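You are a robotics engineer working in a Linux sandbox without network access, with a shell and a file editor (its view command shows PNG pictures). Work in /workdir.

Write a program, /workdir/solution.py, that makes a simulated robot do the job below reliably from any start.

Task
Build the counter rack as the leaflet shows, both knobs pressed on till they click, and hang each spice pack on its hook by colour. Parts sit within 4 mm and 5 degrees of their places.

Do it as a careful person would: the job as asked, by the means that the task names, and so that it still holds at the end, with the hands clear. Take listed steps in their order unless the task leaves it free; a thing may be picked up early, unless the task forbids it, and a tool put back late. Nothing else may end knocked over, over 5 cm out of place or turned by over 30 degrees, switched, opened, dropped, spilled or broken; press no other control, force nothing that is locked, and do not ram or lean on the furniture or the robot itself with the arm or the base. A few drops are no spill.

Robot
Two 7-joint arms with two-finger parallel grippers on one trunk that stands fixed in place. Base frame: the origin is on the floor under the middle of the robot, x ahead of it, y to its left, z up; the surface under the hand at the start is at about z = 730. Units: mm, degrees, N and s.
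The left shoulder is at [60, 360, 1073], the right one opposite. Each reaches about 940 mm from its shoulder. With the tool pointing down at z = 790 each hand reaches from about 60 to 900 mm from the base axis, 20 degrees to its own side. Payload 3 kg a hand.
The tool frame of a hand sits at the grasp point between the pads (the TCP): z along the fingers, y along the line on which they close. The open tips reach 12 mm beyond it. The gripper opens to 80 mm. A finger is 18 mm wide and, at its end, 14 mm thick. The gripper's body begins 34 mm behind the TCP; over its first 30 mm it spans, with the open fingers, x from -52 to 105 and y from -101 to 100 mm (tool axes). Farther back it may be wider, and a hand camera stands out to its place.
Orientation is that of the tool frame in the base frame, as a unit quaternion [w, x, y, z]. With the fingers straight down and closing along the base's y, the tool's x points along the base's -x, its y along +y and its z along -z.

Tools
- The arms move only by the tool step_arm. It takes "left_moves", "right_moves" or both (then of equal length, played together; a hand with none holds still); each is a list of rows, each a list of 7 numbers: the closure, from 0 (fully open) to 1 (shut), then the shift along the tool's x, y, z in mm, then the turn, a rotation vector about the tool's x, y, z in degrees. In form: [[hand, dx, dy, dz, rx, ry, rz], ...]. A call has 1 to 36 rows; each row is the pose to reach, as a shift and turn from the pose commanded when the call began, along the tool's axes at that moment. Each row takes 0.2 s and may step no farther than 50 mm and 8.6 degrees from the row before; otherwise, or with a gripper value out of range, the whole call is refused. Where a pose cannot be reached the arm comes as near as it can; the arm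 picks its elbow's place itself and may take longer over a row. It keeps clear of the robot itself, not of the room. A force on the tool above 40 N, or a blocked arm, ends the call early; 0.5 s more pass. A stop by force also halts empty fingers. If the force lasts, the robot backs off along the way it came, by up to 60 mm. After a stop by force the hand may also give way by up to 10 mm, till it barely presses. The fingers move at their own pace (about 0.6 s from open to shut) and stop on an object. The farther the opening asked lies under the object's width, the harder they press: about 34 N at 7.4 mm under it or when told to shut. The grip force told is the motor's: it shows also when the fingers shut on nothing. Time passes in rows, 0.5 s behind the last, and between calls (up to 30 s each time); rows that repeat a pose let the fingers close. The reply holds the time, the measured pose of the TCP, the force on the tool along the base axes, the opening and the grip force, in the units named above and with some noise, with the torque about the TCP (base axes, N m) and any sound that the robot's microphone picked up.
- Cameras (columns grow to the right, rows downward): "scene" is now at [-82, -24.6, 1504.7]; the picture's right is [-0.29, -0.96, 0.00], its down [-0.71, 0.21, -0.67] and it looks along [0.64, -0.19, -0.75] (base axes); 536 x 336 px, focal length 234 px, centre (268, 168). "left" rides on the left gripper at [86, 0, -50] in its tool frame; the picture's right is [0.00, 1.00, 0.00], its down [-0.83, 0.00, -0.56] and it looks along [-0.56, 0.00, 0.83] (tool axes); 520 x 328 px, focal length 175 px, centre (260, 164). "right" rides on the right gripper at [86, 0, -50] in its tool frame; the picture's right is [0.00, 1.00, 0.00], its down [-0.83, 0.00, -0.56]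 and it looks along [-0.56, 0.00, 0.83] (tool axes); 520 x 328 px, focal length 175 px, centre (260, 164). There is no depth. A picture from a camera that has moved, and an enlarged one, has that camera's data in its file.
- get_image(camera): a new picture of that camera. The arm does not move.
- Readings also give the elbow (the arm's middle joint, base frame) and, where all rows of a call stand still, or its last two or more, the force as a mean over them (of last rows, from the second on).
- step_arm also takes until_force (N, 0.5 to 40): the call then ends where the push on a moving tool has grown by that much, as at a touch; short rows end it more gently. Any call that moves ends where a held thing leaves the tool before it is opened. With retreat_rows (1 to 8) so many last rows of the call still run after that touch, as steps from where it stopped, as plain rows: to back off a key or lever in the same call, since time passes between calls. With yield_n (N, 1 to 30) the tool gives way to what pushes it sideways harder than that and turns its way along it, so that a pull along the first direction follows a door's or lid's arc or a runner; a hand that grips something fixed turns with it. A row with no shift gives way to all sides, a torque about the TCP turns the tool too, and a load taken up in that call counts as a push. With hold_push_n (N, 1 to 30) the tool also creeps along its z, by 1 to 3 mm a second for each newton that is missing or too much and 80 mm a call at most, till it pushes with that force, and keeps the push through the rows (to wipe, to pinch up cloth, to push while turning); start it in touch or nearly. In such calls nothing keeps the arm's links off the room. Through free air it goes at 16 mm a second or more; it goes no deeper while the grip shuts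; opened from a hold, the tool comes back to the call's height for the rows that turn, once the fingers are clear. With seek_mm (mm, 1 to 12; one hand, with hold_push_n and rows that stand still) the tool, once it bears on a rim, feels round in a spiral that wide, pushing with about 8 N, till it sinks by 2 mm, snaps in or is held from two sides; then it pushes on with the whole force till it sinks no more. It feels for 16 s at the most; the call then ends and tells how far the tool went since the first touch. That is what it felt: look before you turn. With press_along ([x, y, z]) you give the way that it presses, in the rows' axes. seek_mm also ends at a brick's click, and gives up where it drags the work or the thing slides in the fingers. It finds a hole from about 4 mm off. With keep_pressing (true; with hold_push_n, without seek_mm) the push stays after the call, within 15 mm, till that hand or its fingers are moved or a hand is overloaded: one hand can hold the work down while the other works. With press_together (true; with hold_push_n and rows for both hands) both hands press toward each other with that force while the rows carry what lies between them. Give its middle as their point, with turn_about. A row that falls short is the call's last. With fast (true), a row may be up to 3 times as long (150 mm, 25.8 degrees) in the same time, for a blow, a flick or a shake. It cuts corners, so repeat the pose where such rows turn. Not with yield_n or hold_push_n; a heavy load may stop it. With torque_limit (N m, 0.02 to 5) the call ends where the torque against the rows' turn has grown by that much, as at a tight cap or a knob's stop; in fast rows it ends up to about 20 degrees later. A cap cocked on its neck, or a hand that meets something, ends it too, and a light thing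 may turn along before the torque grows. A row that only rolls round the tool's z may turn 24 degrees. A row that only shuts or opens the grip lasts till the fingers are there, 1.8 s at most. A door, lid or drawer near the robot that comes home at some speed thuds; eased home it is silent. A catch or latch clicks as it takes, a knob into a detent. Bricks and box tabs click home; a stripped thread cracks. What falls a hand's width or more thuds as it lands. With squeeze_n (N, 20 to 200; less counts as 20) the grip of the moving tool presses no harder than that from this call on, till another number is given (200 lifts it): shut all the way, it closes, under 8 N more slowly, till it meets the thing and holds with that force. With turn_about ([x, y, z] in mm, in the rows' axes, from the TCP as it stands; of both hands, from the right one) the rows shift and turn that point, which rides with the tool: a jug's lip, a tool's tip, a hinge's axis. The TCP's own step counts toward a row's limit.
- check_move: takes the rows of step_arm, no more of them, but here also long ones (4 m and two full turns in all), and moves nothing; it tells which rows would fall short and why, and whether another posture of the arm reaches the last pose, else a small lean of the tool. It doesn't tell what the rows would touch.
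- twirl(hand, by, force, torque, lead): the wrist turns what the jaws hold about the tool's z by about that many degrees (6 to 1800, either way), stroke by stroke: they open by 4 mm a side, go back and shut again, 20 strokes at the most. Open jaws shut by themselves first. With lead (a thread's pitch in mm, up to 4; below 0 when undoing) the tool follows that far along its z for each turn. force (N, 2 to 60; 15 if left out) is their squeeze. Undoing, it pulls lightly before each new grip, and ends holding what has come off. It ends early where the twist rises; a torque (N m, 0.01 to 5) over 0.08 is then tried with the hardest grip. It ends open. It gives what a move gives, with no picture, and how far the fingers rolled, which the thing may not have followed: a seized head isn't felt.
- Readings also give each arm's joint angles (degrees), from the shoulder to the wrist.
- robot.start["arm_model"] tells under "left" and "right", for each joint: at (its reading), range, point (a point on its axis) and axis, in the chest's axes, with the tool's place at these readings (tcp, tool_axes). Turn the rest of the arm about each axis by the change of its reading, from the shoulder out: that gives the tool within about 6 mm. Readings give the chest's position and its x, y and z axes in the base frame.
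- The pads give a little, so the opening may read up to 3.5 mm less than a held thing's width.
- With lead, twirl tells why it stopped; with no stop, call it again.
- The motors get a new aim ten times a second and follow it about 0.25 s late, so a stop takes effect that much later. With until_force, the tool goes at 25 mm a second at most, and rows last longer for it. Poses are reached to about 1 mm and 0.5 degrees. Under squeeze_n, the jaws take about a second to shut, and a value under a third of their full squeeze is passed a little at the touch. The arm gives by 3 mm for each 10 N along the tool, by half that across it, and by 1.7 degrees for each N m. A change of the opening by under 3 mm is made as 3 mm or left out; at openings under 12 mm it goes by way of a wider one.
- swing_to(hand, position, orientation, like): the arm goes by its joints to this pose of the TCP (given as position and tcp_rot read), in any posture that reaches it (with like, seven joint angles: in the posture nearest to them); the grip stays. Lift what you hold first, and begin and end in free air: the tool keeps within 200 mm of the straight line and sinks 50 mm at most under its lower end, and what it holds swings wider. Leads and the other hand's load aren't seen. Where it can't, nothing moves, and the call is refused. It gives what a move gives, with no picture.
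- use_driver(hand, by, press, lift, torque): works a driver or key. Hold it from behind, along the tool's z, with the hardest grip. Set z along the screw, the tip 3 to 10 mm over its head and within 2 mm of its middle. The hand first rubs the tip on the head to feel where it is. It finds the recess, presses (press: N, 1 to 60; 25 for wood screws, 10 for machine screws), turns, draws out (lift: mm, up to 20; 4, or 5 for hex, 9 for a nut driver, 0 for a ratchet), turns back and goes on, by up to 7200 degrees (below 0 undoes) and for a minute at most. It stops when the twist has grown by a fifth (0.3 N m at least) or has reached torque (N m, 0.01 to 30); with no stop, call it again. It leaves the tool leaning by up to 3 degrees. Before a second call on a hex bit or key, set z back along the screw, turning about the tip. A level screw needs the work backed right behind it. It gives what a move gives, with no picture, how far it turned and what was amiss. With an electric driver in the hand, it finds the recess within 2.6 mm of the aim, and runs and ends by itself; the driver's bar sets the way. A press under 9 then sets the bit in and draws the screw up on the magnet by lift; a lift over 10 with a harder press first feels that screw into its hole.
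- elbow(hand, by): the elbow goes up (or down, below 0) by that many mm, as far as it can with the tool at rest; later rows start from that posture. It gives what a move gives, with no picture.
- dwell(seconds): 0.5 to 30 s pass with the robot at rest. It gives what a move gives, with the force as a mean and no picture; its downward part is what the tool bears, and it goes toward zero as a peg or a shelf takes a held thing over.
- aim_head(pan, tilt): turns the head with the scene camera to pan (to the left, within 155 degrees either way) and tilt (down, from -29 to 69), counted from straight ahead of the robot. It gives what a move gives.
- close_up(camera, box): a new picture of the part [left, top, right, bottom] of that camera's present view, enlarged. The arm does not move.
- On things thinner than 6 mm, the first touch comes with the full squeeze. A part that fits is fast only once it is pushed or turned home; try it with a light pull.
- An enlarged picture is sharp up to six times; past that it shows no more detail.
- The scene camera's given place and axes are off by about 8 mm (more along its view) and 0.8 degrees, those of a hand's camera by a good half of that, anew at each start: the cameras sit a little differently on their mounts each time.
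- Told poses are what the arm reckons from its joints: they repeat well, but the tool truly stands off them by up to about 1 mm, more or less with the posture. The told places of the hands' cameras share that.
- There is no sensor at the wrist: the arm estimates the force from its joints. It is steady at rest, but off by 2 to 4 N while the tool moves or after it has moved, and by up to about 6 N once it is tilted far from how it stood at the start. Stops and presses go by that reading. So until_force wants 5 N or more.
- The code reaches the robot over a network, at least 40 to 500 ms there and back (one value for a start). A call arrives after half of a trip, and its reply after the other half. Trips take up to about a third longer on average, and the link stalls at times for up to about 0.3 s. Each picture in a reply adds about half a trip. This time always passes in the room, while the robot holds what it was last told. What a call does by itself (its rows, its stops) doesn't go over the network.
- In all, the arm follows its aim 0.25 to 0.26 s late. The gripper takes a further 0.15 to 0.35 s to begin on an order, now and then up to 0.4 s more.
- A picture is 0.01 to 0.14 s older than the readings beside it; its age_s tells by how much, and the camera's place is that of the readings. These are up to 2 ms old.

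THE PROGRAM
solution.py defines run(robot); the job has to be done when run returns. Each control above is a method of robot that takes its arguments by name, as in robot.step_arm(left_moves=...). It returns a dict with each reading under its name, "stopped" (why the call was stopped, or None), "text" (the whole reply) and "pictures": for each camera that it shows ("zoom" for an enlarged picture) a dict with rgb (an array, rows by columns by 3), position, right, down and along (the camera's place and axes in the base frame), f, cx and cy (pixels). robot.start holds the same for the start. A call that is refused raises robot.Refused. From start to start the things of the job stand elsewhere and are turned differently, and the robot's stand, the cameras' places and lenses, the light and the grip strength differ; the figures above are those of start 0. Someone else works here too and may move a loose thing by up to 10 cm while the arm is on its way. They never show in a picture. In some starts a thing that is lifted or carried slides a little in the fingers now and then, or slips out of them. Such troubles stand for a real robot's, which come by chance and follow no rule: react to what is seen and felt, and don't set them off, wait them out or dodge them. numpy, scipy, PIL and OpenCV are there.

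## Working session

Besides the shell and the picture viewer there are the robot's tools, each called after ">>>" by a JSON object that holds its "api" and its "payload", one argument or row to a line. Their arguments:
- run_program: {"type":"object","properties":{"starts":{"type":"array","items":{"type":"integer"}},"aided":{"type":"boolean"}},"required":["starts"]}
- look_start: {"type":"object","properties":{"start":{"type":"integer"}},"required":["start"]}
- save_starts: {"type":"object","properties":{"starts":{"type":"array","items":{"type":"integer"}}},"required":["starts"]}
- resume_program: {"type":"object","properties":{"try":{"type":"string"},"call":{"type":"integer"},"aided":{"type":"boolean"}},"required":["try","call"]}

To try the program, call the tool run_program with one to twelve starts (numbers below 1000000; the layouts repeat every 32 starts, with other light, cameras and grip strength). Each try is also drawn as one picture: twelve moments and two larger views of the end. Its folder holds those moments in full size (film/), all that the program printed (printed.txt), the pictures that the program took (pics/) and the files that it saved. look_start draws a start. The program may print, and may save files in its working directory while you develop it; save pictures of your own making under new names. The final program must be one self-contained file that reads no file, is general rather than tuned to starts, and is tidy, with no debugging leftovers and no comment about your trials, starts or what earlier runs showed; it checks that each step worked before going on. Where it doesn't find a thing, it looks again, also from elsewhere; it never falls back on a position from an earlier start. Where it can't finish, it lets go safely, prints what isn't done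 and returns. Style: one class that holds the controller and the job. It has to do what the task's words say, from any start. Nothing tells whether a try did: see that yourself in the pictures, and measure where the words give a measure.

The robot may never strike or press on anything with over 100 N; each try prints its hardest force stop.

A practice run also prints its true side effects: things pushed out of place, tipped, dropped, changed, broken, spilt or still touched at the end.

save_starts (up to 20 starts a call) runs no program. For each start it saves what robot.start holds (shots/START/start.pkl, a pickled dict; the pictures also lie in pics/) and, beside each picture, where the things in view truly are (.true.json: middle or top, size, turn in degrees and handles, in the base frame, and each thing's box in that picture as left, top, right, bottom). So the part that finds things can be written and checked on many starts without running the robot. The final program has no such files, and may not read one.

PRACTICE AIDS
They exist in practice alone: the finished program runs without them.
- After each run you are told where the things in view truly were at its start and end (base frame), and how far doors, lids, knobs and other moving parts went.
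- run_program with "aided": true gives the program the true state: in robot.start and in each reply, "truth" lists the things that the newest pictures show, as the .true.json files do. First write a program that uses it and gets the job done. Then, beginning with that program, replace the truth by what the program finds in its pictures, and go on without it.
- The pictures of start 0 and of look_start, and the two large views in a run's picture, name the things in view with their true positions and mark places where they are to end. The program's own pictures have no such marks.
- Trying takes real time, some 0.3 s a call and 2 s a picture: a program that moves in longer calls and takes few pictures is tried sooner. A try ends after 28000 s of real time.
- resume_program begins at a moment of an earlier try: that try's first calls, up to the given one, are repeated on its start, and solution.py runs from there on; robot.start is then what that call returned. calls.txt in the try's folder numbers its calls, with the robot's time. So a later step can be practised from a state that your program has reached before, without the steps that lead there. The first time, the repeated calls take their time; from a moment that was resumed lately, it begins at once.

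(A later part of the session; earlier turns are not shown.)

```bash
cd /workdir && wc -l src/*.py && cat src/g_job.py | sed -n 1,420p
```

```text
  160 src/a_geometry.py
   84 src/b_shapes.py
  197 src/c_edges.py
  282 src/d_search.py
  128 src/e_kit.py
  274 src/f_plan.py
  722 src/g_job.py
 1847 total
# ---------------------------------------------------------------- the robot at work

class RackBuilder:
    """The controller and the job. A step that goes wrong raises RuntimeError and is begun again."""

    def __init__(self, robot):
        self.robot, self.reply = robot, robot.start
        self.dice = np.random.default_rng(1)
        self.arms = {hand: arm_from(robot.start, hand) for hand in ('right', 'left')}
        self.mounts = {hand: inverse(arm.tool) @ camera_in(robot.start['pictures'][hand])
                       for hand, arm in self.arms.items()}
        self.tints = {}
        self.hand = self.main = 'right'
        self.opening = 80
        self.held = self.grip = None
        self.clicked = self.sign_ready = self.upright = self.in_doubt = False
        self.foot = body(FOOT.shape, None)
        self.board = body(BOARD, shift(z=740))
        self.places = leaflet(self.foot)
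        self.parts = [Bag(kind=place.kind, shape=place.kind.shape, pose=None, last=None, tries=0)
                      for place in self.places]

    # ------------------------------------------------------------ what is where

    def tool(self):
        return tool_in(self.reply, self.hand)

    def joints(self):
        return np.array(self.reply[self.hand + '_joint angles'])

    def width(self):
        return self.reply[self.hand + '_grip_width']

    def floor(self):
        return self.board.pose[2, 3]

    def known(self, *without):
        """The bodies whose poses are known, but for the given ones and the one in the hand."""
        if self.foot.pose is None:
            return []
        return [thing for thing in (self.board, self.foot, *self.parts)
                if thing.pose is not None and not among(thing, (self.held, *without))]

    def space(self, *without):
        """What the hand and its load have to keep off."""
        points = np.vstack([apply(self.board.pose, OFF_LIMITS)]
                           + [apply(thing.pose, thing.shape.cloud) for thing in self.known(*without)])
        return Bag(points=points, tree=cKDTree(points), floor=self.floor())

    def zone(self, middle, radius, part=None):
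        return Bag(middle=np.array(middle, float), radius=radius, part=part, floor=self.floor(),
                   behind=inverse(self.board.pose @ shift(x=150))[0])

    def lose(self, part):
        part.last, part.pose = middle_of(part), None

    def open_places(self):
        return [place for place in self.places if place.part is None]

    def seat(self, place, base=None, offset=0):
        """The pose of a part in its place, or by an offset short of it, with the place's base at the given pose."""
        base = place.bases[0].part.pose if base is None else base
        return pose(apply(base, place.seat + offset), self.foot.pose) @ shift(z=-place.kind.bearing)

    # ------------------------------------------------------------ moving

    def order(self, control, **arguments):
        """Makes one call, takes its readings and notices when the held part is gone."""
        self.reply = getattr(self.robot, control)(**arguments)
        self.clicked |= any(sound in self.reply['text'].partition('heard')[2] for sound in ('snap', 'click'))
        if self.held is not None:
            self.held.pose = self.tool() @ inverse(self.grip.tool)
            if self.width() < 0.8 or 'left the tool' in self.reply['text']:
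                self.lose(self.held)
                self.held = None
                raise RuntimeError('the part slipped out of the fingers')

    def play(self, poses, **options):
        """Runs the tool through the poses; False where a force stopped it."""
        start = self.tool()
        for first in range(0, len(poses), 21):
            steps = [inverse(start) @ goal for goal in poses[first:first + 21]]
            rows = np.array([[1 - self.opening / 80, *step[:3, 3], *turn_of(step)] for step in steps])
            self.order('step_arm', **{self.hand + '_moves': rows.tolist()}, **options)
            if self.reply['stopped']:
                return False
            start = start @ steps[-1]
        return True

    def slide(self, goal, pace=40, **options):
        return self.play(line(self.tool(), goal, pace) or [goal], **options)

    def settle(self, goal, within):
        """Goes straight to the goal and takes out what friction in the joints leaves of the way."""
        for _ in range(4):
            distance, twist = gap(self.tool(), goal)
            if distance < within and twist < 0.35:
                break
            if not self.slide(goal, 15, until_force=15):
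                raise RuntimeError('the hand met something')
        if max(gap(self.tool(), goal)) > 3:
            raise RuntimeError('the arm fell short')

    def fingers(self, opening):
        self.opening = opening
        self.play([self.tool()])

    def travel(self, goal, within=15):
        """Goes up, across and down to the goal, no higher than the hand and its load need."""
        arm, start, space = self.arms[self.hand], self.tool(), self.space()
        joints = posture(arm, goal)
        if joints is None:
            raise RuntimeError('a pose is out of reach')
        pace, opening = (45, self.opening) if self.held is None else (32, self.grip.width)

        def clearance(tool):
            gaps = [room(tool, opening, space.points, space.floor)]
            if self.held is not None:
                load = apply(tool @ inverse(self.grip.tool), self.held.shape.cloud[::3])
                gaps += [load[:, 2].min() - space.floor, space.tree.query(load, distance_upper_bound=20)[0].min() - 7]
            return min(gaps)

        up, over = Bag(tool=start, joints=self.joints()), Bag(tool=goal, joints=joints)
        ways, unseen = [], any(part.pose is None for part in self.parts)
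        least = max(space.floor + (220 if unseen else 40), min(start[2, 3], goal[2, 3]))
        for height in np.arange(least, max(least + 1, space.floor + 420), 20):
            for end in (up, over):
                higher = shift(z=max(0, height - end.tool[2, 3])) @ end.tool
                reached = solve(arm, higher, end.joints)
                if reached is not None:
                    end.tool, end.joints = higher, reached
            top = max(up.tool[2, 3], over.tool[2, 3])
            across = [shift(z=min(0, top - tool[2, 3])) @ tool
                      for tool in sweep(arm, unwound(arm, up.joints), over.joints, pace)]
            ways.append((min(clearance(tool) for tool in [up.tool, *across]),
                         line(start, up.tool, pace / 2) + across + line(over.tool, goal, 25)))
            if ways[-1][0] > 11:
                break
        clear, way = max(ways, key=lambda way: way[0])
        if clear < min(0, room(start, opening, space.points, space.floor) - 3):
            raise RuntimeError('there is no free way for the hand')
        if not self.play(way):
            self.in_doubt = True
            raise RuntimeError('the hand met something')
        if np.abs(self.joints() - joints).max() > (30 if self.held is None else 75):
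            if min(clearance(tool) for tool in sweep(arm, self.joints(), joints, 20)) > 12:
                self.swing(goal, joints)
        if max(gap(self.tool(), goal)) > within:
            raise RuntimeError('the arm fell short')

    def swing(self, goal, joints):
        """Goes to the goal by the joints, if the robot can, and so into the given posture."""
        x, y, z, w = Rotation.from_matrix(goal[:3, :3]).as_quat().tolist()
        with suppress(self.robot.Refused):
            self.order('swing_to', hand=self.hand, position=goal[:3, 3].tolist(), orientation=[w, x, y, z],
                       like=joints.tolist())

    def rise(self, height):
        self.slide(shift(z=max(0, self.floor() + height - self.tool()[2, 3])) @ self.tool(), 30)

    def drawn_in(self, outward):
        """A tool pose high up and close to the arm's base, so many degrees round to its own side."""
        x, y, _ = self.arms[self.hand].points[0]
        return shift(x, y, self.floor() + 330) @ spin(z=outward * np.sign(y)) @ shift(x=410) @ DOWN

    def park(self):
        """Takes the hand out to its own side, out of the other's way and of the head's view."""
        aside = self.drawn_in(55)
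        if self.foot.pose is None:
            self.rise(310)
            self.slide(shift(x=min(0, 470 - self.tool()[0, 3])) @ self.tool())
            self.swing(aside, posture(self.arms[self.hand], aside))
        elif gap(self.tool(), aside)[0] > 100:
            for stop in [aside] if self.hand == self.main else [self.drawn_in(-40), aside]:
                self.travel(stop)
        if gap(self.tool(), aside)[0] > 100:
            raise RuntimeError('the arm did not get out of the way')

    def use(self, hand):
        if hand != self.hand:
            self.fingers(80)
            self.park()
            self.hand = hand
            if hand != self.main:
                self.travel(self.drawn_in(-40))
        if hand not in self.tints:
            self.adopt(hand, self.look(self.zone(middle_of(self.foot), 170), 4, head=False))

    # ------------------------------------------------------------ looking

    def cover(self, camera):
        """The bodies of the robot that may hide things from this camera."""
        boxes = [box(*corners.T) for corners in hand_boxes(self.width())]
        if camera != 'scene':
            return [screen(boxes[:8], self.tool())]
        links = [link for hand, arm in self.arms.items() for link in links_of(arm, self.reply[hand + '_joint angles'])]
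        return [screen(boxes, self.tool()), screen(links, np.eye(4))]

    def head_sees(self, points, share):
        return hidden(points, self.mounts['scene'][:3, 3], hulls_of(self.cover('scene'))).mean() < 1 - share

    def shoot(self, camera, points, most=6):
        """A view from this camera, enlarged as far as still shows the points."""
        if camera == 'scene':
            where = self.mounts[camera], self.cover(camera), (1.2, 0.03)
        else:
            where = self.tool() @ self.mounts[camera], self.cover(camera), (0.7, 0.06)
        whole = view_of(self.robot.start['pictures'][camera], *where)
        pixels = project(whole, points)[0].clip(0, whole.size)
        half = whole.size / 2 / np.clip((whole.size / (np.ptp(pixels, axis=0) + 1)).min(), 1, most)
        middle = np.clip((pixels.min(0) + pixels.max(0)) / 2, half, whole.size - half)
        reply = self.robot.close_up(camera=camera, box=np.r_[middle - half, middle + half].round(2).tolist())
        view = view_of(reply['pictures']['zoom'], *where)
        view.camera, view.paints = camera, paints_in(view, self.tints.get(camera, USUAL_TINT))
        return view

    def look(self, zone, count=3, head=True):
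        """So many views of a zone, from sides as unlike as may be; one is the head's if the arm lets it see."""
        arm, hulls, space, views = self.arms[self.hand], hulls_of(self.known(zone.part)), self.space(), []
        rim = np.vstack([ring(zone.radius, 0), ring(zone.radius * 0.7, min(zone.radius, 120))]) + zone.middle
        rim = np.vstack([rim, zone.middle - UP * min(zone.radius, zone.middle[2] - zone.floor)])
        height = max(165, zone.floor + 350 - zone.middle[2])
        stations = [station(self.mounts[self.hand], zone.middle, yaw + self.dice.uniform(0, 30), pitch, height)
                    for yaw, pitch in product(range(0, 360, 30), (8, -6, -20))]
        stations = [Bag(tool=tool, joints=posture(arm, tool, 10), eye=(tool @ self.mounts[self.hand])[:3, 3])
                    for tool in stations if room(tool, 80, space.points, space.floor) > 15]
        stations = [stand for stand in stations if stand.joints is not None]

        def merit(stand):
            way = unit(stand.eye - zone.middle)
            apart = min([42] + [angle(way, unit(view.pose[:3, 3] - zone.middle)) for view in views])
            wanted = zone.middle if zone.part else zone.middle + zone.radius * way
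            blocked = hidden(wanted + ring(12, 0), stand.eye, hulls).mean()
            journey = np.abs(stand.joints - self.joints()).max()
            return apart - 0.3 * angle(way, UP) - 60 * blocked - 0.05 * journey

        while stations and len(views) < count:
            if head and self.head_sees((rim + zone.middle) / 2, 0.8):
                views.append(self.shoot('scene', rim))
                head = False
            else:
                stations.sort(key=merit)
                self.travel(stations.pop().tool, within=np.inf)
                views.append(self.shoot(self.hand, rim))
        return views

    def find_foot(self):
        """Finds the foot roughly with the head, which looks round if need be."""
        picture = self.robot.start['pictures']['scene']
        for pan in (0, -35, 35, -15, 15, None):
            self.mounts['scene'] = camera_in(picture)
            view = self.shoot('scene', box((200, 900), (-700, 700), [self.floor()]), most=1)
            for spot in red_patches(view, self.floor()):
                close, level = self.shoot('scene', ring(230, 0) + spot), np.array([1, 1, 0.1, 0, 0, 1])
                probes = [colour_probe(FOOT.shape, close, [])]
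                places = pose(spot) @ nudges(self.dice.uniform(-90, 90, (8000, 6)) * level)
                place = winnow(FOOT, places, lambda tried, reach: misfit(tried, probes, 2 * reach), self.dice, level)[0]
                found = body(FOOT.shape, place)
                if fit([close], [found], [freedom([found], (20, 20, 20, 0.5, 0.5, 5))]) > 0.6:
                    eye, way = close.pose[:3, 3], found.pose[:3, 3] - close.pose[:3, 3]
                    place = pose(eye + way * (self.floor() - eye[2]) / way[2], spin(z=bearing(found.pose[:3, 0])))
                    self.foot.pose = self.board.pose = place
                    return
            if pan is not None:
                self.order('aim_head', pan=pan, tilt=48)
                picture = self.robot.get_image(camera='scene')['pictures']['scene']
        raise RuntimeError('the foot is not to be seen')

    def measure_foot(self):
        """Measures the foot from all round and by a touch, and with it where the hand's camera really sits."""
        arm, space, views = self.arms[self.hand], self.space(), []
        side = -np.sign(arm.points[0, 1])
        for yaw, pitch, y in ((0, 0, -230), (-85, 15, -120), (-65, -14, 120), (0, 32, 120), (0, 0, 230),
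                              (90, 28, 120), (150, 25, 0), (80, -14, -150)):
            spot = apply(self.foot.pose, (0, side * y, 20))
            tool = station(self.mounts[self.hand], spot, bearing(spot - arm.points[0]) + side * yaw, pitch, 310)
            if posture(arm, tool, 7) is not None and room(tool, 80, space.points, space.floor) > 20:
                self.travel(tool)
                views.append(self.shoot(self.hand, apply(self.foot.pose, block(190, 400, 0, 50))))
        align([self.foot], self.foot.pose, (12, 12, 4, 0.01, 0.01, 1.5), views, [], self.dice, coarse=4)
        self.calibrate(self.hand, views, [self.foot], freedom([self.foot], (20, 20, 20, 0.02, 0.02, 3)))
        self.board.pose = self.foot.pose
        self.foot.pose = shift(z=self.feel_foot()) @ self.foot.pose
        self.calibrate(self.hand, views, [self.foot], freedom([self.foot], (5, 5, 0.1, 0.02, 0.02, 1)))
        self.board.pose = self.foot.pose

    def feel_foot(self):
        """Touches the foot lightly; gives how much higher it is than it looked."""
        touching = self.foot.pose @ shift(z=16 + 12) @ DOWN
        self.opening = 30
        self.travel(shift(z=14) @ touching)
        missed = self.slide(shift(z=-16) @ touching, 1, until_force=7)
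        higher = self.tool()[2, 3] - touching[2, 3]
        self.rise(100)
        return 0 if missed or abs(higher) > 11 else higher

    def calibrate(self, camera, views, things, *freedoms):
        """Corrects a camera's mount, and its views, so that the things appear where they are."""
        mount = freedom(views, (6, 0.6))
        if fit(views, things, [mount, *freedoms], self.known(self.board, *things), (12, 12, 8, 8, 5, 4, 3, 2)) < 0.65:
            raise RuntimeError(f'the {camera} camera does not show the foot where it should be')
        self.remount(camera, views, mount.moved)
        self.tints[camera] = np.median([board_tint(view, self.foot.pose) for view in views], axis=0)

    def remount(self, camera, views, change):
        self.mounts[camera] = self.mounts[camera] @ change
        for view in views:
            view.pose = view.pose @ change

    def adopt(self, camera, views):
        """Calibrates a further camera on the foot and the board, once these are known."""
        ghost, eye = body(FOOT.shape, self.foot.pose), views[0].pose
        align([ghost], eye, (4, 4, 10, 0.7, 0.7, 0.7), views[:1], self.known(self.foot), self.dice, coarse=4)
        self.remount(camera, views, inverse(eye) @ self.foot.pose @ inverse(ghost.pose) @ eye)
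        self.calibrate(camera, views, [self.foot, self.board])

    def survey(self, zones, wanted):
        """Looks zones over: forgets the loose parts that have left their places in them and finds missing ones.

        A faint find of the wanted kind gets a closer look.
        """
        looks = [(zone, self.look(zone)) for zone in zones]
        for (zone, views), part in product(looks, self.loose_parts()):
            if views and part.pose is not None and length((middle_of(part) - zone.middle)[:2]) < zone.radius - 30:
                ghost = body(part.shape, part.pose)
                if fit(views, [ghost], [loose(ghost, (1, 1))], self.known(part), reaches=(3, 2)) < 0.4:
                    self.lose(part)
        absent = []
        for part in sorted(self.parts, key=lambda part: -len(part.shape.cloud)):
            if part.pose is None and not among(part.kind, absent):
                found = self.best_find(part, looks)
                if found.score > CLEAR:
                    part.pose, part.last = found.pose, None
                elif not (found.score > FAINT and part.kind is wanted and self.locate(part, found.pose)):
                    absent.append(part.kind)

    def best_find(self, part, looks, *hints):
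        """Searches the views of zones for a part; the hints, its holders and the way to its seat are tried first."""
        kind = part.kind
        ready = [place for place in self.open_places() if place.kind is kind and place.bases[0].part][:1]
        hints = [*hints, *(self.board.pose @ shift(*holder) for holder in kind.holders),
                 *(self.seat(place, offset=share * kind.way_in[0]) for place in ready for share in (0, 0.25, 0.5))]
        finds = [search(kind, views, self.known(part), zone, self.dice, hints) for zone, views in looks if views]
        return max(finds, key=lambda found: found.score, default=Bag(score=-1))

    def loose_parts(self):
        return [part for part in self.parts if not among(part, [place.part for place in self.places])]

    def at_hand(self, kind):
        return [part for part in self.loose_parts() if part.kind is kind and part.pose is not None]

    def seek(self, kind):
        """The loose parts of a kind. Lost parts are sought where they were last, then all over the board."""
        def around(x, y, radius):
            return self.zone(apply(self.board.pose, (x, y, 20)), radius)

        for part in self.parts:
            if part.pose is None and part.last is not None:
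                x, y, _ = apply(inverse(self.board.pose), part.last)
                self.survey([around(x, y, 130 + part.shape.radius / 2)], part.kind)
                part.last = None
        if not self.at_hand(kind):
            self.survey([around(-45, y, 230) for y in (-270, 0, 290)], kind)
        for y, x in product((200, 400, 0, -200, -400), (-160, 50)):
            if not self.at_hand(kind):
                self.survey([around(x, y, 160)], kind)
        return self.at_hand(kind)

    def locate(self, part, hint):
        """Takes a close look from three sides at where a part should be, every other time without the head."""
        zone = self.zone(apply(hint, part.shape.middle), part.shape.radius + 25, part)
        found = self.best_find(part, [(zone, self.look(zone, head=part.tries % 2))], hint)
        if found.score > LIKELY:
            part.pose, part.last = found.pose, None
        return found.score > LIKELY

    def measure(self, part, place=None, views=None):
        """Fits a part, and what carries the place, to the views, or as the hand and the head see them now.

        Gives the share of the part's outline that was found, and the pose of the place's base.
        """
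        bases = [base.part for base in place.bases] if place else []
        mouth = apply(bases[0].pose, place.seat) if place else middle_of(part)
        if not views:
            points = np.vstack([apply(part.pose, part.shape.marks), mouth])
            views = [self.shoot(self.hand, rounded(points, 12), 2.6)]
            views[0].doubt = 0.01, 0.01
            if self.head_sees(points, 0.2):
                views.append(self.shoot('scene', rounded(points, 45)))

        def fitted(start, frame, doubt):
            others = self.known(part, *bases)
            return refit(body(part.shape, start), frame, doubt, bases, pose(mouth), views, others, self.dice)

        if part is self.held:
            doubt = (3, 0.7, 3, 0.6, 6, 0.6) if len(views) > 1 else (1.5, 0.35, 1.5, 0.3, 1, 0.3)
            best = self.fit_in_hand(fitted, doubt)
        else:
            doubt = 1.5, 1.5, 1.5 if place else 0.15, *[min(2.5, 100 / part.shape.radius)] * 3
            best = fitted(part.pose, pose(middle_of(part)), doubt)
        part.pose = best.pose
        return best.share, best.base

    def fit_in_hand(self, fitted, doubt):
        """The best fit of the held part: as it was gripped, as it was last seen, or slid down from there."""
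        part, tool = self.held, self.tool()
        caught_anew = abs(self.width() - self.grip.width) > 3
        slides = np.outer((18, 24, 30, 36) if caught_anew else (0, 7, 14), tool[:3, 1] * tool[2, 1] - UP)
        starts = [tool @ inverse(self.grip.first)] + [pose(slide) @ part.pose for slide in slides]

        def merit(found):
            inside = inverse(tool) @ found.pose
            moved = 2 * max(gap(inverse(inside), self.grip.first)) + max(gap(inverse(inside), self.grip.tool))
            return found.share - moved / 900 + pinched(part.shape, inside, self.width())

        best = max((fitted(start, tool @ shift(z=4), doubt) for start in starts), key=merit)
        if caught_anew:
            self.grip.first, self.grip.width = inverse(best.pose) @ tool, self.width()
        return best
```

```bash
cd /workdir && cat src/g_job.py | sed -n 420,730p
```

```text
    def offset(self, place, views=None):
        """Measures how far the place's part is from its seat, in shares of its slack; infinite if it is not seen."""
        part, before = place.part, place.part.pose
        share, base = self.measure(part, place, views)
        if share < 0.45:
            part.pose = before
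            return np.inf
        part.pose = self.seat(place) @ inverse(self.seat(place, base)) @ part.pose
        return misplacement(part, self.seat(place))

    # ------------------------------------------------------------ handling a part

    def plan(self, part, seat=None, holds=None):
        """The cheapest way to take a part into a seat or, with no seat, to lay it down for a better grip.

        After several tries some choices are left out at random, so that a plan that fails isn't repeated.
        """
        def some(choices):
            return [choice for choice in choices if part.tries < 4 or self.dice.random() < 0.6]

        space = self.space(part)
        if seat is None:
            endings = restings(part.kind, space, self.board.pose, self.arms, self.main, some(YAWS))
        else:
            endings = seatings(part, seat, self.mounts)
        space = Bag(points=space.points, floor=min(space.floor, lowest(part.shape, part.pose) + 1))
        return handling(part, holds or some(part.kind.grips), self.arms, self.main, space, endings)

    def take(self, plan):
        """Checks from just above that the part is still there, and grips it."""
        if plan.cost == np.inf:
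            raise RuntimeError('the hand cannot get at the part')
        part, tool = plan.part, plan.take.tool
        on_part, back = inverse(part.pose) @ tool, shift(z=-standoff(part.kind, plan.grip.tool))
        self.use(plan.hand)
        self.opening = plan.take.opening
        self.travel(tool @ back)
        if self.measure(part)[0] < LIKELY:
            self.lose(part)
            raise RuntimeError('the part is no longer where it was seen')
        tool = part.pose @ on_part
        self.settle(tool @ back, 1.2)
        self.slide(tool, 5, until_force=8)
        if gap(self.tool(), tool)[0] > 4:
            raise RuntimeError('the fingers met something on the way to the part')
        self.fingers(0)
        if not max(0.8, plan.grip.width - 4) < self.width() < plan.grip.width + 1.5:
            self.fingers(plan.take.opening)
            raise RuntimeError('the fingers did not close on the part as planned')
        self.held, self.grip = part, Bag(tool=plan.grip.tool, first=plan.grip.tool, width=self.width())

    def release(self, opening):
        part, self.held = self.held, None
        self.fingers(opening)
        self.slide(self.tool() @ shift(z=-standoff(part.kind, self.grip.tool)), 12)

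    def lay_down(self, give):
        self.travel(shift(z=25) @ give.tool)
        self.slide(give.tool, 3, until_force=6)
        self.release(give.opening)

    def aim(self, place):
        """Measures how the held part sits in the fingers and where its place is; gives the tool's way in, if any."""
        part = self.held
        share, base = self.measure(part, place)
        if share < 0.45:
            return []
        self.grip.tool = inverse(part.pose) @ self.tool()
        return [nearest(part.kind, self.seat(place, base, offset), part.pose) @ self.grip.tool
                for offset in part.kind.way_in]

    def line_up(self, place, aside):
        """Brings the held part to the start of its way in, shifted aside, and gives that way."""
        way = []
        for _ in range(4):
            way = [aside @ step for step in self.aim(place)]
            close = way and max(gap(self.tool(), way[0])) < 3 + length(aside[:3, 3])
            self.settle(way[0] if way else shift(-8, 0, 8) @ self.tool(), place.kind.play)
            if close:
                break
        if not way:
            raise RuntimeError('the part is not seen clearly in the fingers')
        return way

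    def insert(self, place):
        """Brings the held part into its place. Where it catches, it is aimed anew and tried a little aside."""
        kind, heading = place.kind, spin(z=lean_and_yaw(self.tool())[1])
        for count, (x, y) in enumerate([(0, 0), (0, 0), (1, 0), (-1, 0), (0, 0.8), (0, -0.8), (2, 0), (-2, 0)]):
            way = self.line_up(place, pose(apply(heading, (x, y, 0)) * (0.7 + kind.play)))
            if self.press(kind, way[-1], kind.push * min(1 + count / 10, 1.35)) if kind.push else self.thread(way):
                return
            self.slide(way[0], 5)
        raise RuntimeError('the part does not go into its place')

    def press(self, kind, home, force):
        """Lowers the held part till it bears; True if it is then home, and has clicked where it has to."""
        self.clicked = False
        self.slide(shift(z=-3 - 0.35 * force) @ home, 2 if kind.way_in[0, 2] > 30 else 1.2, until_force=force)
        return self.clicked if kind is KNOB else self.tool()[2, 3] - home[2, 3] < 4

    def thread(self, way):
        """Leads the held pack over the tip of its hook and along it."""
        return self.play([step for a, b in zip(way, way[1:]) for step in line(a, b, 3)], until_force=6)

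    def push_back(self, spot, run_up, opening):
        """With the sides of the fingertips, gently pushes what is before a spot of the rack back as far as the spot."""
        pushing = pose(spot, self.foot.pose) @ spin(y=-10) @ DOWN @ shift(9, 0, -12)
        clear = pose(-run_up * self.foot.pose[:3, 0]) @ pushing
        self.opening = opening
        self.travel(clear)
        self.slide(pushing, 1.5, until_force=8)
        self.slide(clear, 1.5)

    def recover(self):
        """After a mishap: lays down what is still in the hand, or takes the empty hand up and unwinds the arm."""
        if self.held is None:
            if self.tool()[2, 3] < self.floor() + 260:
                self.slide(self.tool() @ shift(z=-30), 10)
            self.rise(300)
            self.swing(self.tool(), unwound(self.arms[self.hand], self.joints()))
            return
        kind, space = self.held.kind, self.space()
        gives = restings(kind, space, self.board.pose, self.arms, self.main)(self.hand, self.grip)
        give = best_end(self.arms[self.hand], kind, self.grip, gives, space)
        if give.cost < np.inf:
            self.lay_down(give)
        else:
            self.slide(shift(z=space.floor - lowest(kind.shape, self.held.pose)) @ self.tool(), 4, until_force=6)
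            self.release(min(self.grip.width + 10, 80))

    # ------------------------------------------------------------ the job

    def prepare(self):
        """Finds the rack and calibrates the cameras on it."""
        for self.hand in self.arms:
            self.park()
        self.find_foot()
        self.main = min(self.arms, key=lambda hand: length(self.arms[hand].points[0] - middle_of(self.foot)))
        self.hand = self.main
        self.measure_foot()
        self.park()
        stretches = [apply(self.foot.pose, block(200, 380, 0, 50, y=y)) for y in (0, 220, -220)]
        self.adopt('scene', [self.shoot('scene', stretch) for stretch in stretches])

    def choose(self, kind, goal):
        """Picks a loose part of the kind, best an upright one near its goal, and takes a close look at it."""
        self.use(self.main)
        parts = self.seek(kind)
        if not parts:
            raise RuntimeError('the part is not to be found')
        part = min(parts, key=lambda part: gap(part.pose, goal)[0] + 2 * angle(part.pose[:3, 2], UP) + 100 * part.tries)
        part.tries += 1
        if not self.locate(part, part.pose):
            self.lose(part)
            raise RuntimeError('the part is not where it was seen')
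        if kind is SIGN:
            # Its lower edge is easily mistaken for its shadow, so the upper one tells if it stands in its holder.
            x, y, z = apply(inverse(self.board.pose) @ part.pose, 55 * UP)
            if np.hypot(x - SIGN_HOLDER, z - 55) < 7:
                part.pose = self.board.pose @ shift(SIGN_HOLDER, y)
        return part

    def draw_out_sign(self):
        """Slides the sign along its holder: right behind the finished rack the hand would have no room for it."""
        part = self.choose(SIGN, self.foot.pose)
        x, y, z = apply(inverse(self.board.pose), middle_of(part))
        if abs(x - SIGN_HOLDER) < 8 and y > SIGN_DRAWN_OUT + 15 and z > 20:
            move = pose(self.board.pose[:3, 1] * (SIGN_DRAWN_OUT - y))
            plan = self.plan(part, move @ part.pose)
            self.take(plan)
            start, lift = self.tool(), shift(z=2.5)
            way = [lift @ start, *line(lift @ start, lift @ move @ start, 5), move @ start]
            arrived = self.play(way, until_force=9)
            self.release(plan.take.opening)
            if not arrived:
                raise RuntimeError('the sign caught on something')
        self.sign_ready = True

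    def cramped_knobs(self):
        """The knobs so near the arm's base that the hand, to take them, has to lean to where the rack will stand."""
        return [part for part in self.at_hand(KNOB)
                if part.tries < 3 and length((middle_of(part) - self.arms[self.main].points[0])[:2]) < 290]

    def draw_out_knob(self):
        plan = self.plan(self.choose(KNOB, self.cramped_knobs()[0].pose))
        self.take(plan)
        self.lay_down(plan.give)

    def fill_place(self):
        """One go at the next place: fetches a part for it and puts it in, or lays it down for a better grip."""
        place = self.open_places()[0]
        seat = self.seat(place)
        part = self.choose(place.kind, seat)
        if hangs(part, seat):
            self.push_back(apply(seat, (-4, 0, part.kind.bearing - 7)), 38, opening=18)
            part.pose = nearest(part.kind, seat, part.pose)
        elif misplacement(part, seat) > 0.7:
            plan = self.plan(part, seat)
            if plan.cost > DETOUR and self.lay_better(part, plan.cost):
                return
            self.take(plan)
            self.in_doubt, self.upright = True, False
            hover = self.seat(place, offset=part.kind.way_in[0] + 20 * unit(part.kind.way_in[0]))
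            self.travel(hover @ inverse(seat) @ plan.give.tool)
            self.insert(place)
            self.release(plan.give.opening)
        place.part = part
        if self.offset(place) > 0.75:
            self.inspect(place)
        self.in_doubt = not self.open_places()

    def lay_better(self, part, cost):
        """Lays a part down anew, if that is clearly easier than what seating it from where it lies would cost."""
        detour = self.plan(part)
        if min(cost, detour.cost) == np.inf:
            detour = self.plan(part, holds=makeshift_grips(part, self.dice))
        if detour.cost + DETOUR / 2 >= cost:
            return False
        self.take(detour)
        self.lay_down(detour.give)
        return True

    def straighten(self):
        """Eases both posts upright by their knobs: the weight of the packs has drawn them forward in their sockets."""
        self.use(self.main)
        for side in SIDES:
            self.push_back(apply(self.foot.pose, (23, 140 * side, 192)), 16, opening=0)
        self.upright = True

    def inspect(self, place):
        """Looks at a placed part from several sides, and frees the place if the part is not right in it."""
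        part = place.part
        offset = self.offset(place, self.look(self.zone(middle_of(part), part.shape.radius + 30, part), 4))
        if offset > min(0.8 + 0.1 * part.tries, 1.2):
            place.part = None
            if offset == np.inf and not self.locate(part, part.pose):
                self.lose(part)
            raise RuntimeError(f'the {place.name} does not sit right')

    def review(self):
        """Looks the whole rack over: follows it if it has been pushed, and inspects the parts that look amiss."""
        self.use(self.main)
        self.park()
        views = self.look(self.zone(apply(self.foot.pose, 110 * UP), 180), 4)
        filled = [place for place in self.places if place.part is not None]
        ghost, level = body(FOOT.shape, self.foot.pose), (4, 4, 0.01, 0.01, 0.01, 1.5)
        align([ghost], ghost.pose, level, views, self.known(self.foot), self.dice, coarse=2)
        seen = fit(views, [ghost], [freedom([ghost], level)], self.known(self.foot))
        if seen > CLEAR and (np.array(gap(ghost.pose, self.foot.pose)) > (1.5, 0.5)).any():
            move = ghost.pose @ inverse(self.foot.pose)
            for thing in [self.foot] + [place.part for place in filled]:
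                thing.pose = move @ thing.pose
        carriers = [base for place in filled for base in place.bases]
        for place in filled:
            before = place.part.pose
            amiss = not among(place, carriers) and self.offset(place, views) > 0.9
            place.part.pose = before
            if amiss:
                self.inspect(place)
        self.in_doubt = False

    def next_step(self):
        if 'scene' not in self.tints:
            return self.prepare
        if not self.sign_ready:
            return self.draw_out_sign
        if self.places[0].part is None and self.cramped_knobs():
            return self.draw_out_knob
        if not (self.upright or self.open_places()):
            return self.straighten
        if self.in_doubt:
            return self.review
        return self.fill_place if self.open_places() else None

    def build(self):
        """Takes step after step till the job is done or one step has failed too often."""
        tries, mishap = Counter(), None
        for step in iter(self.next_step, None):
            stage = step, len(self.open_places())
            tries[stage] += 1
            if tries[stage] > 16:
                break
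            try:
                if mishap:
                    self.recover()
                step()
                mishap = None
            except (RuntimeError, self.robot.Refused) as error:
                mishap = error
        with suppress(RuntimeError, self.robot.Refused):
            if mishap:
                self.recover()
            self.park()
        if self.next_step():
            undone = ', '.join(place.name for place in self.open_places()) or 'the last check'
            print(f'Not done: {undone} ({mishap or "no good grip was found"}).')
        else:
            print('The rack is built and the packs hang on it.')


def run(robot):
    RackBuilder(robot).build()
```

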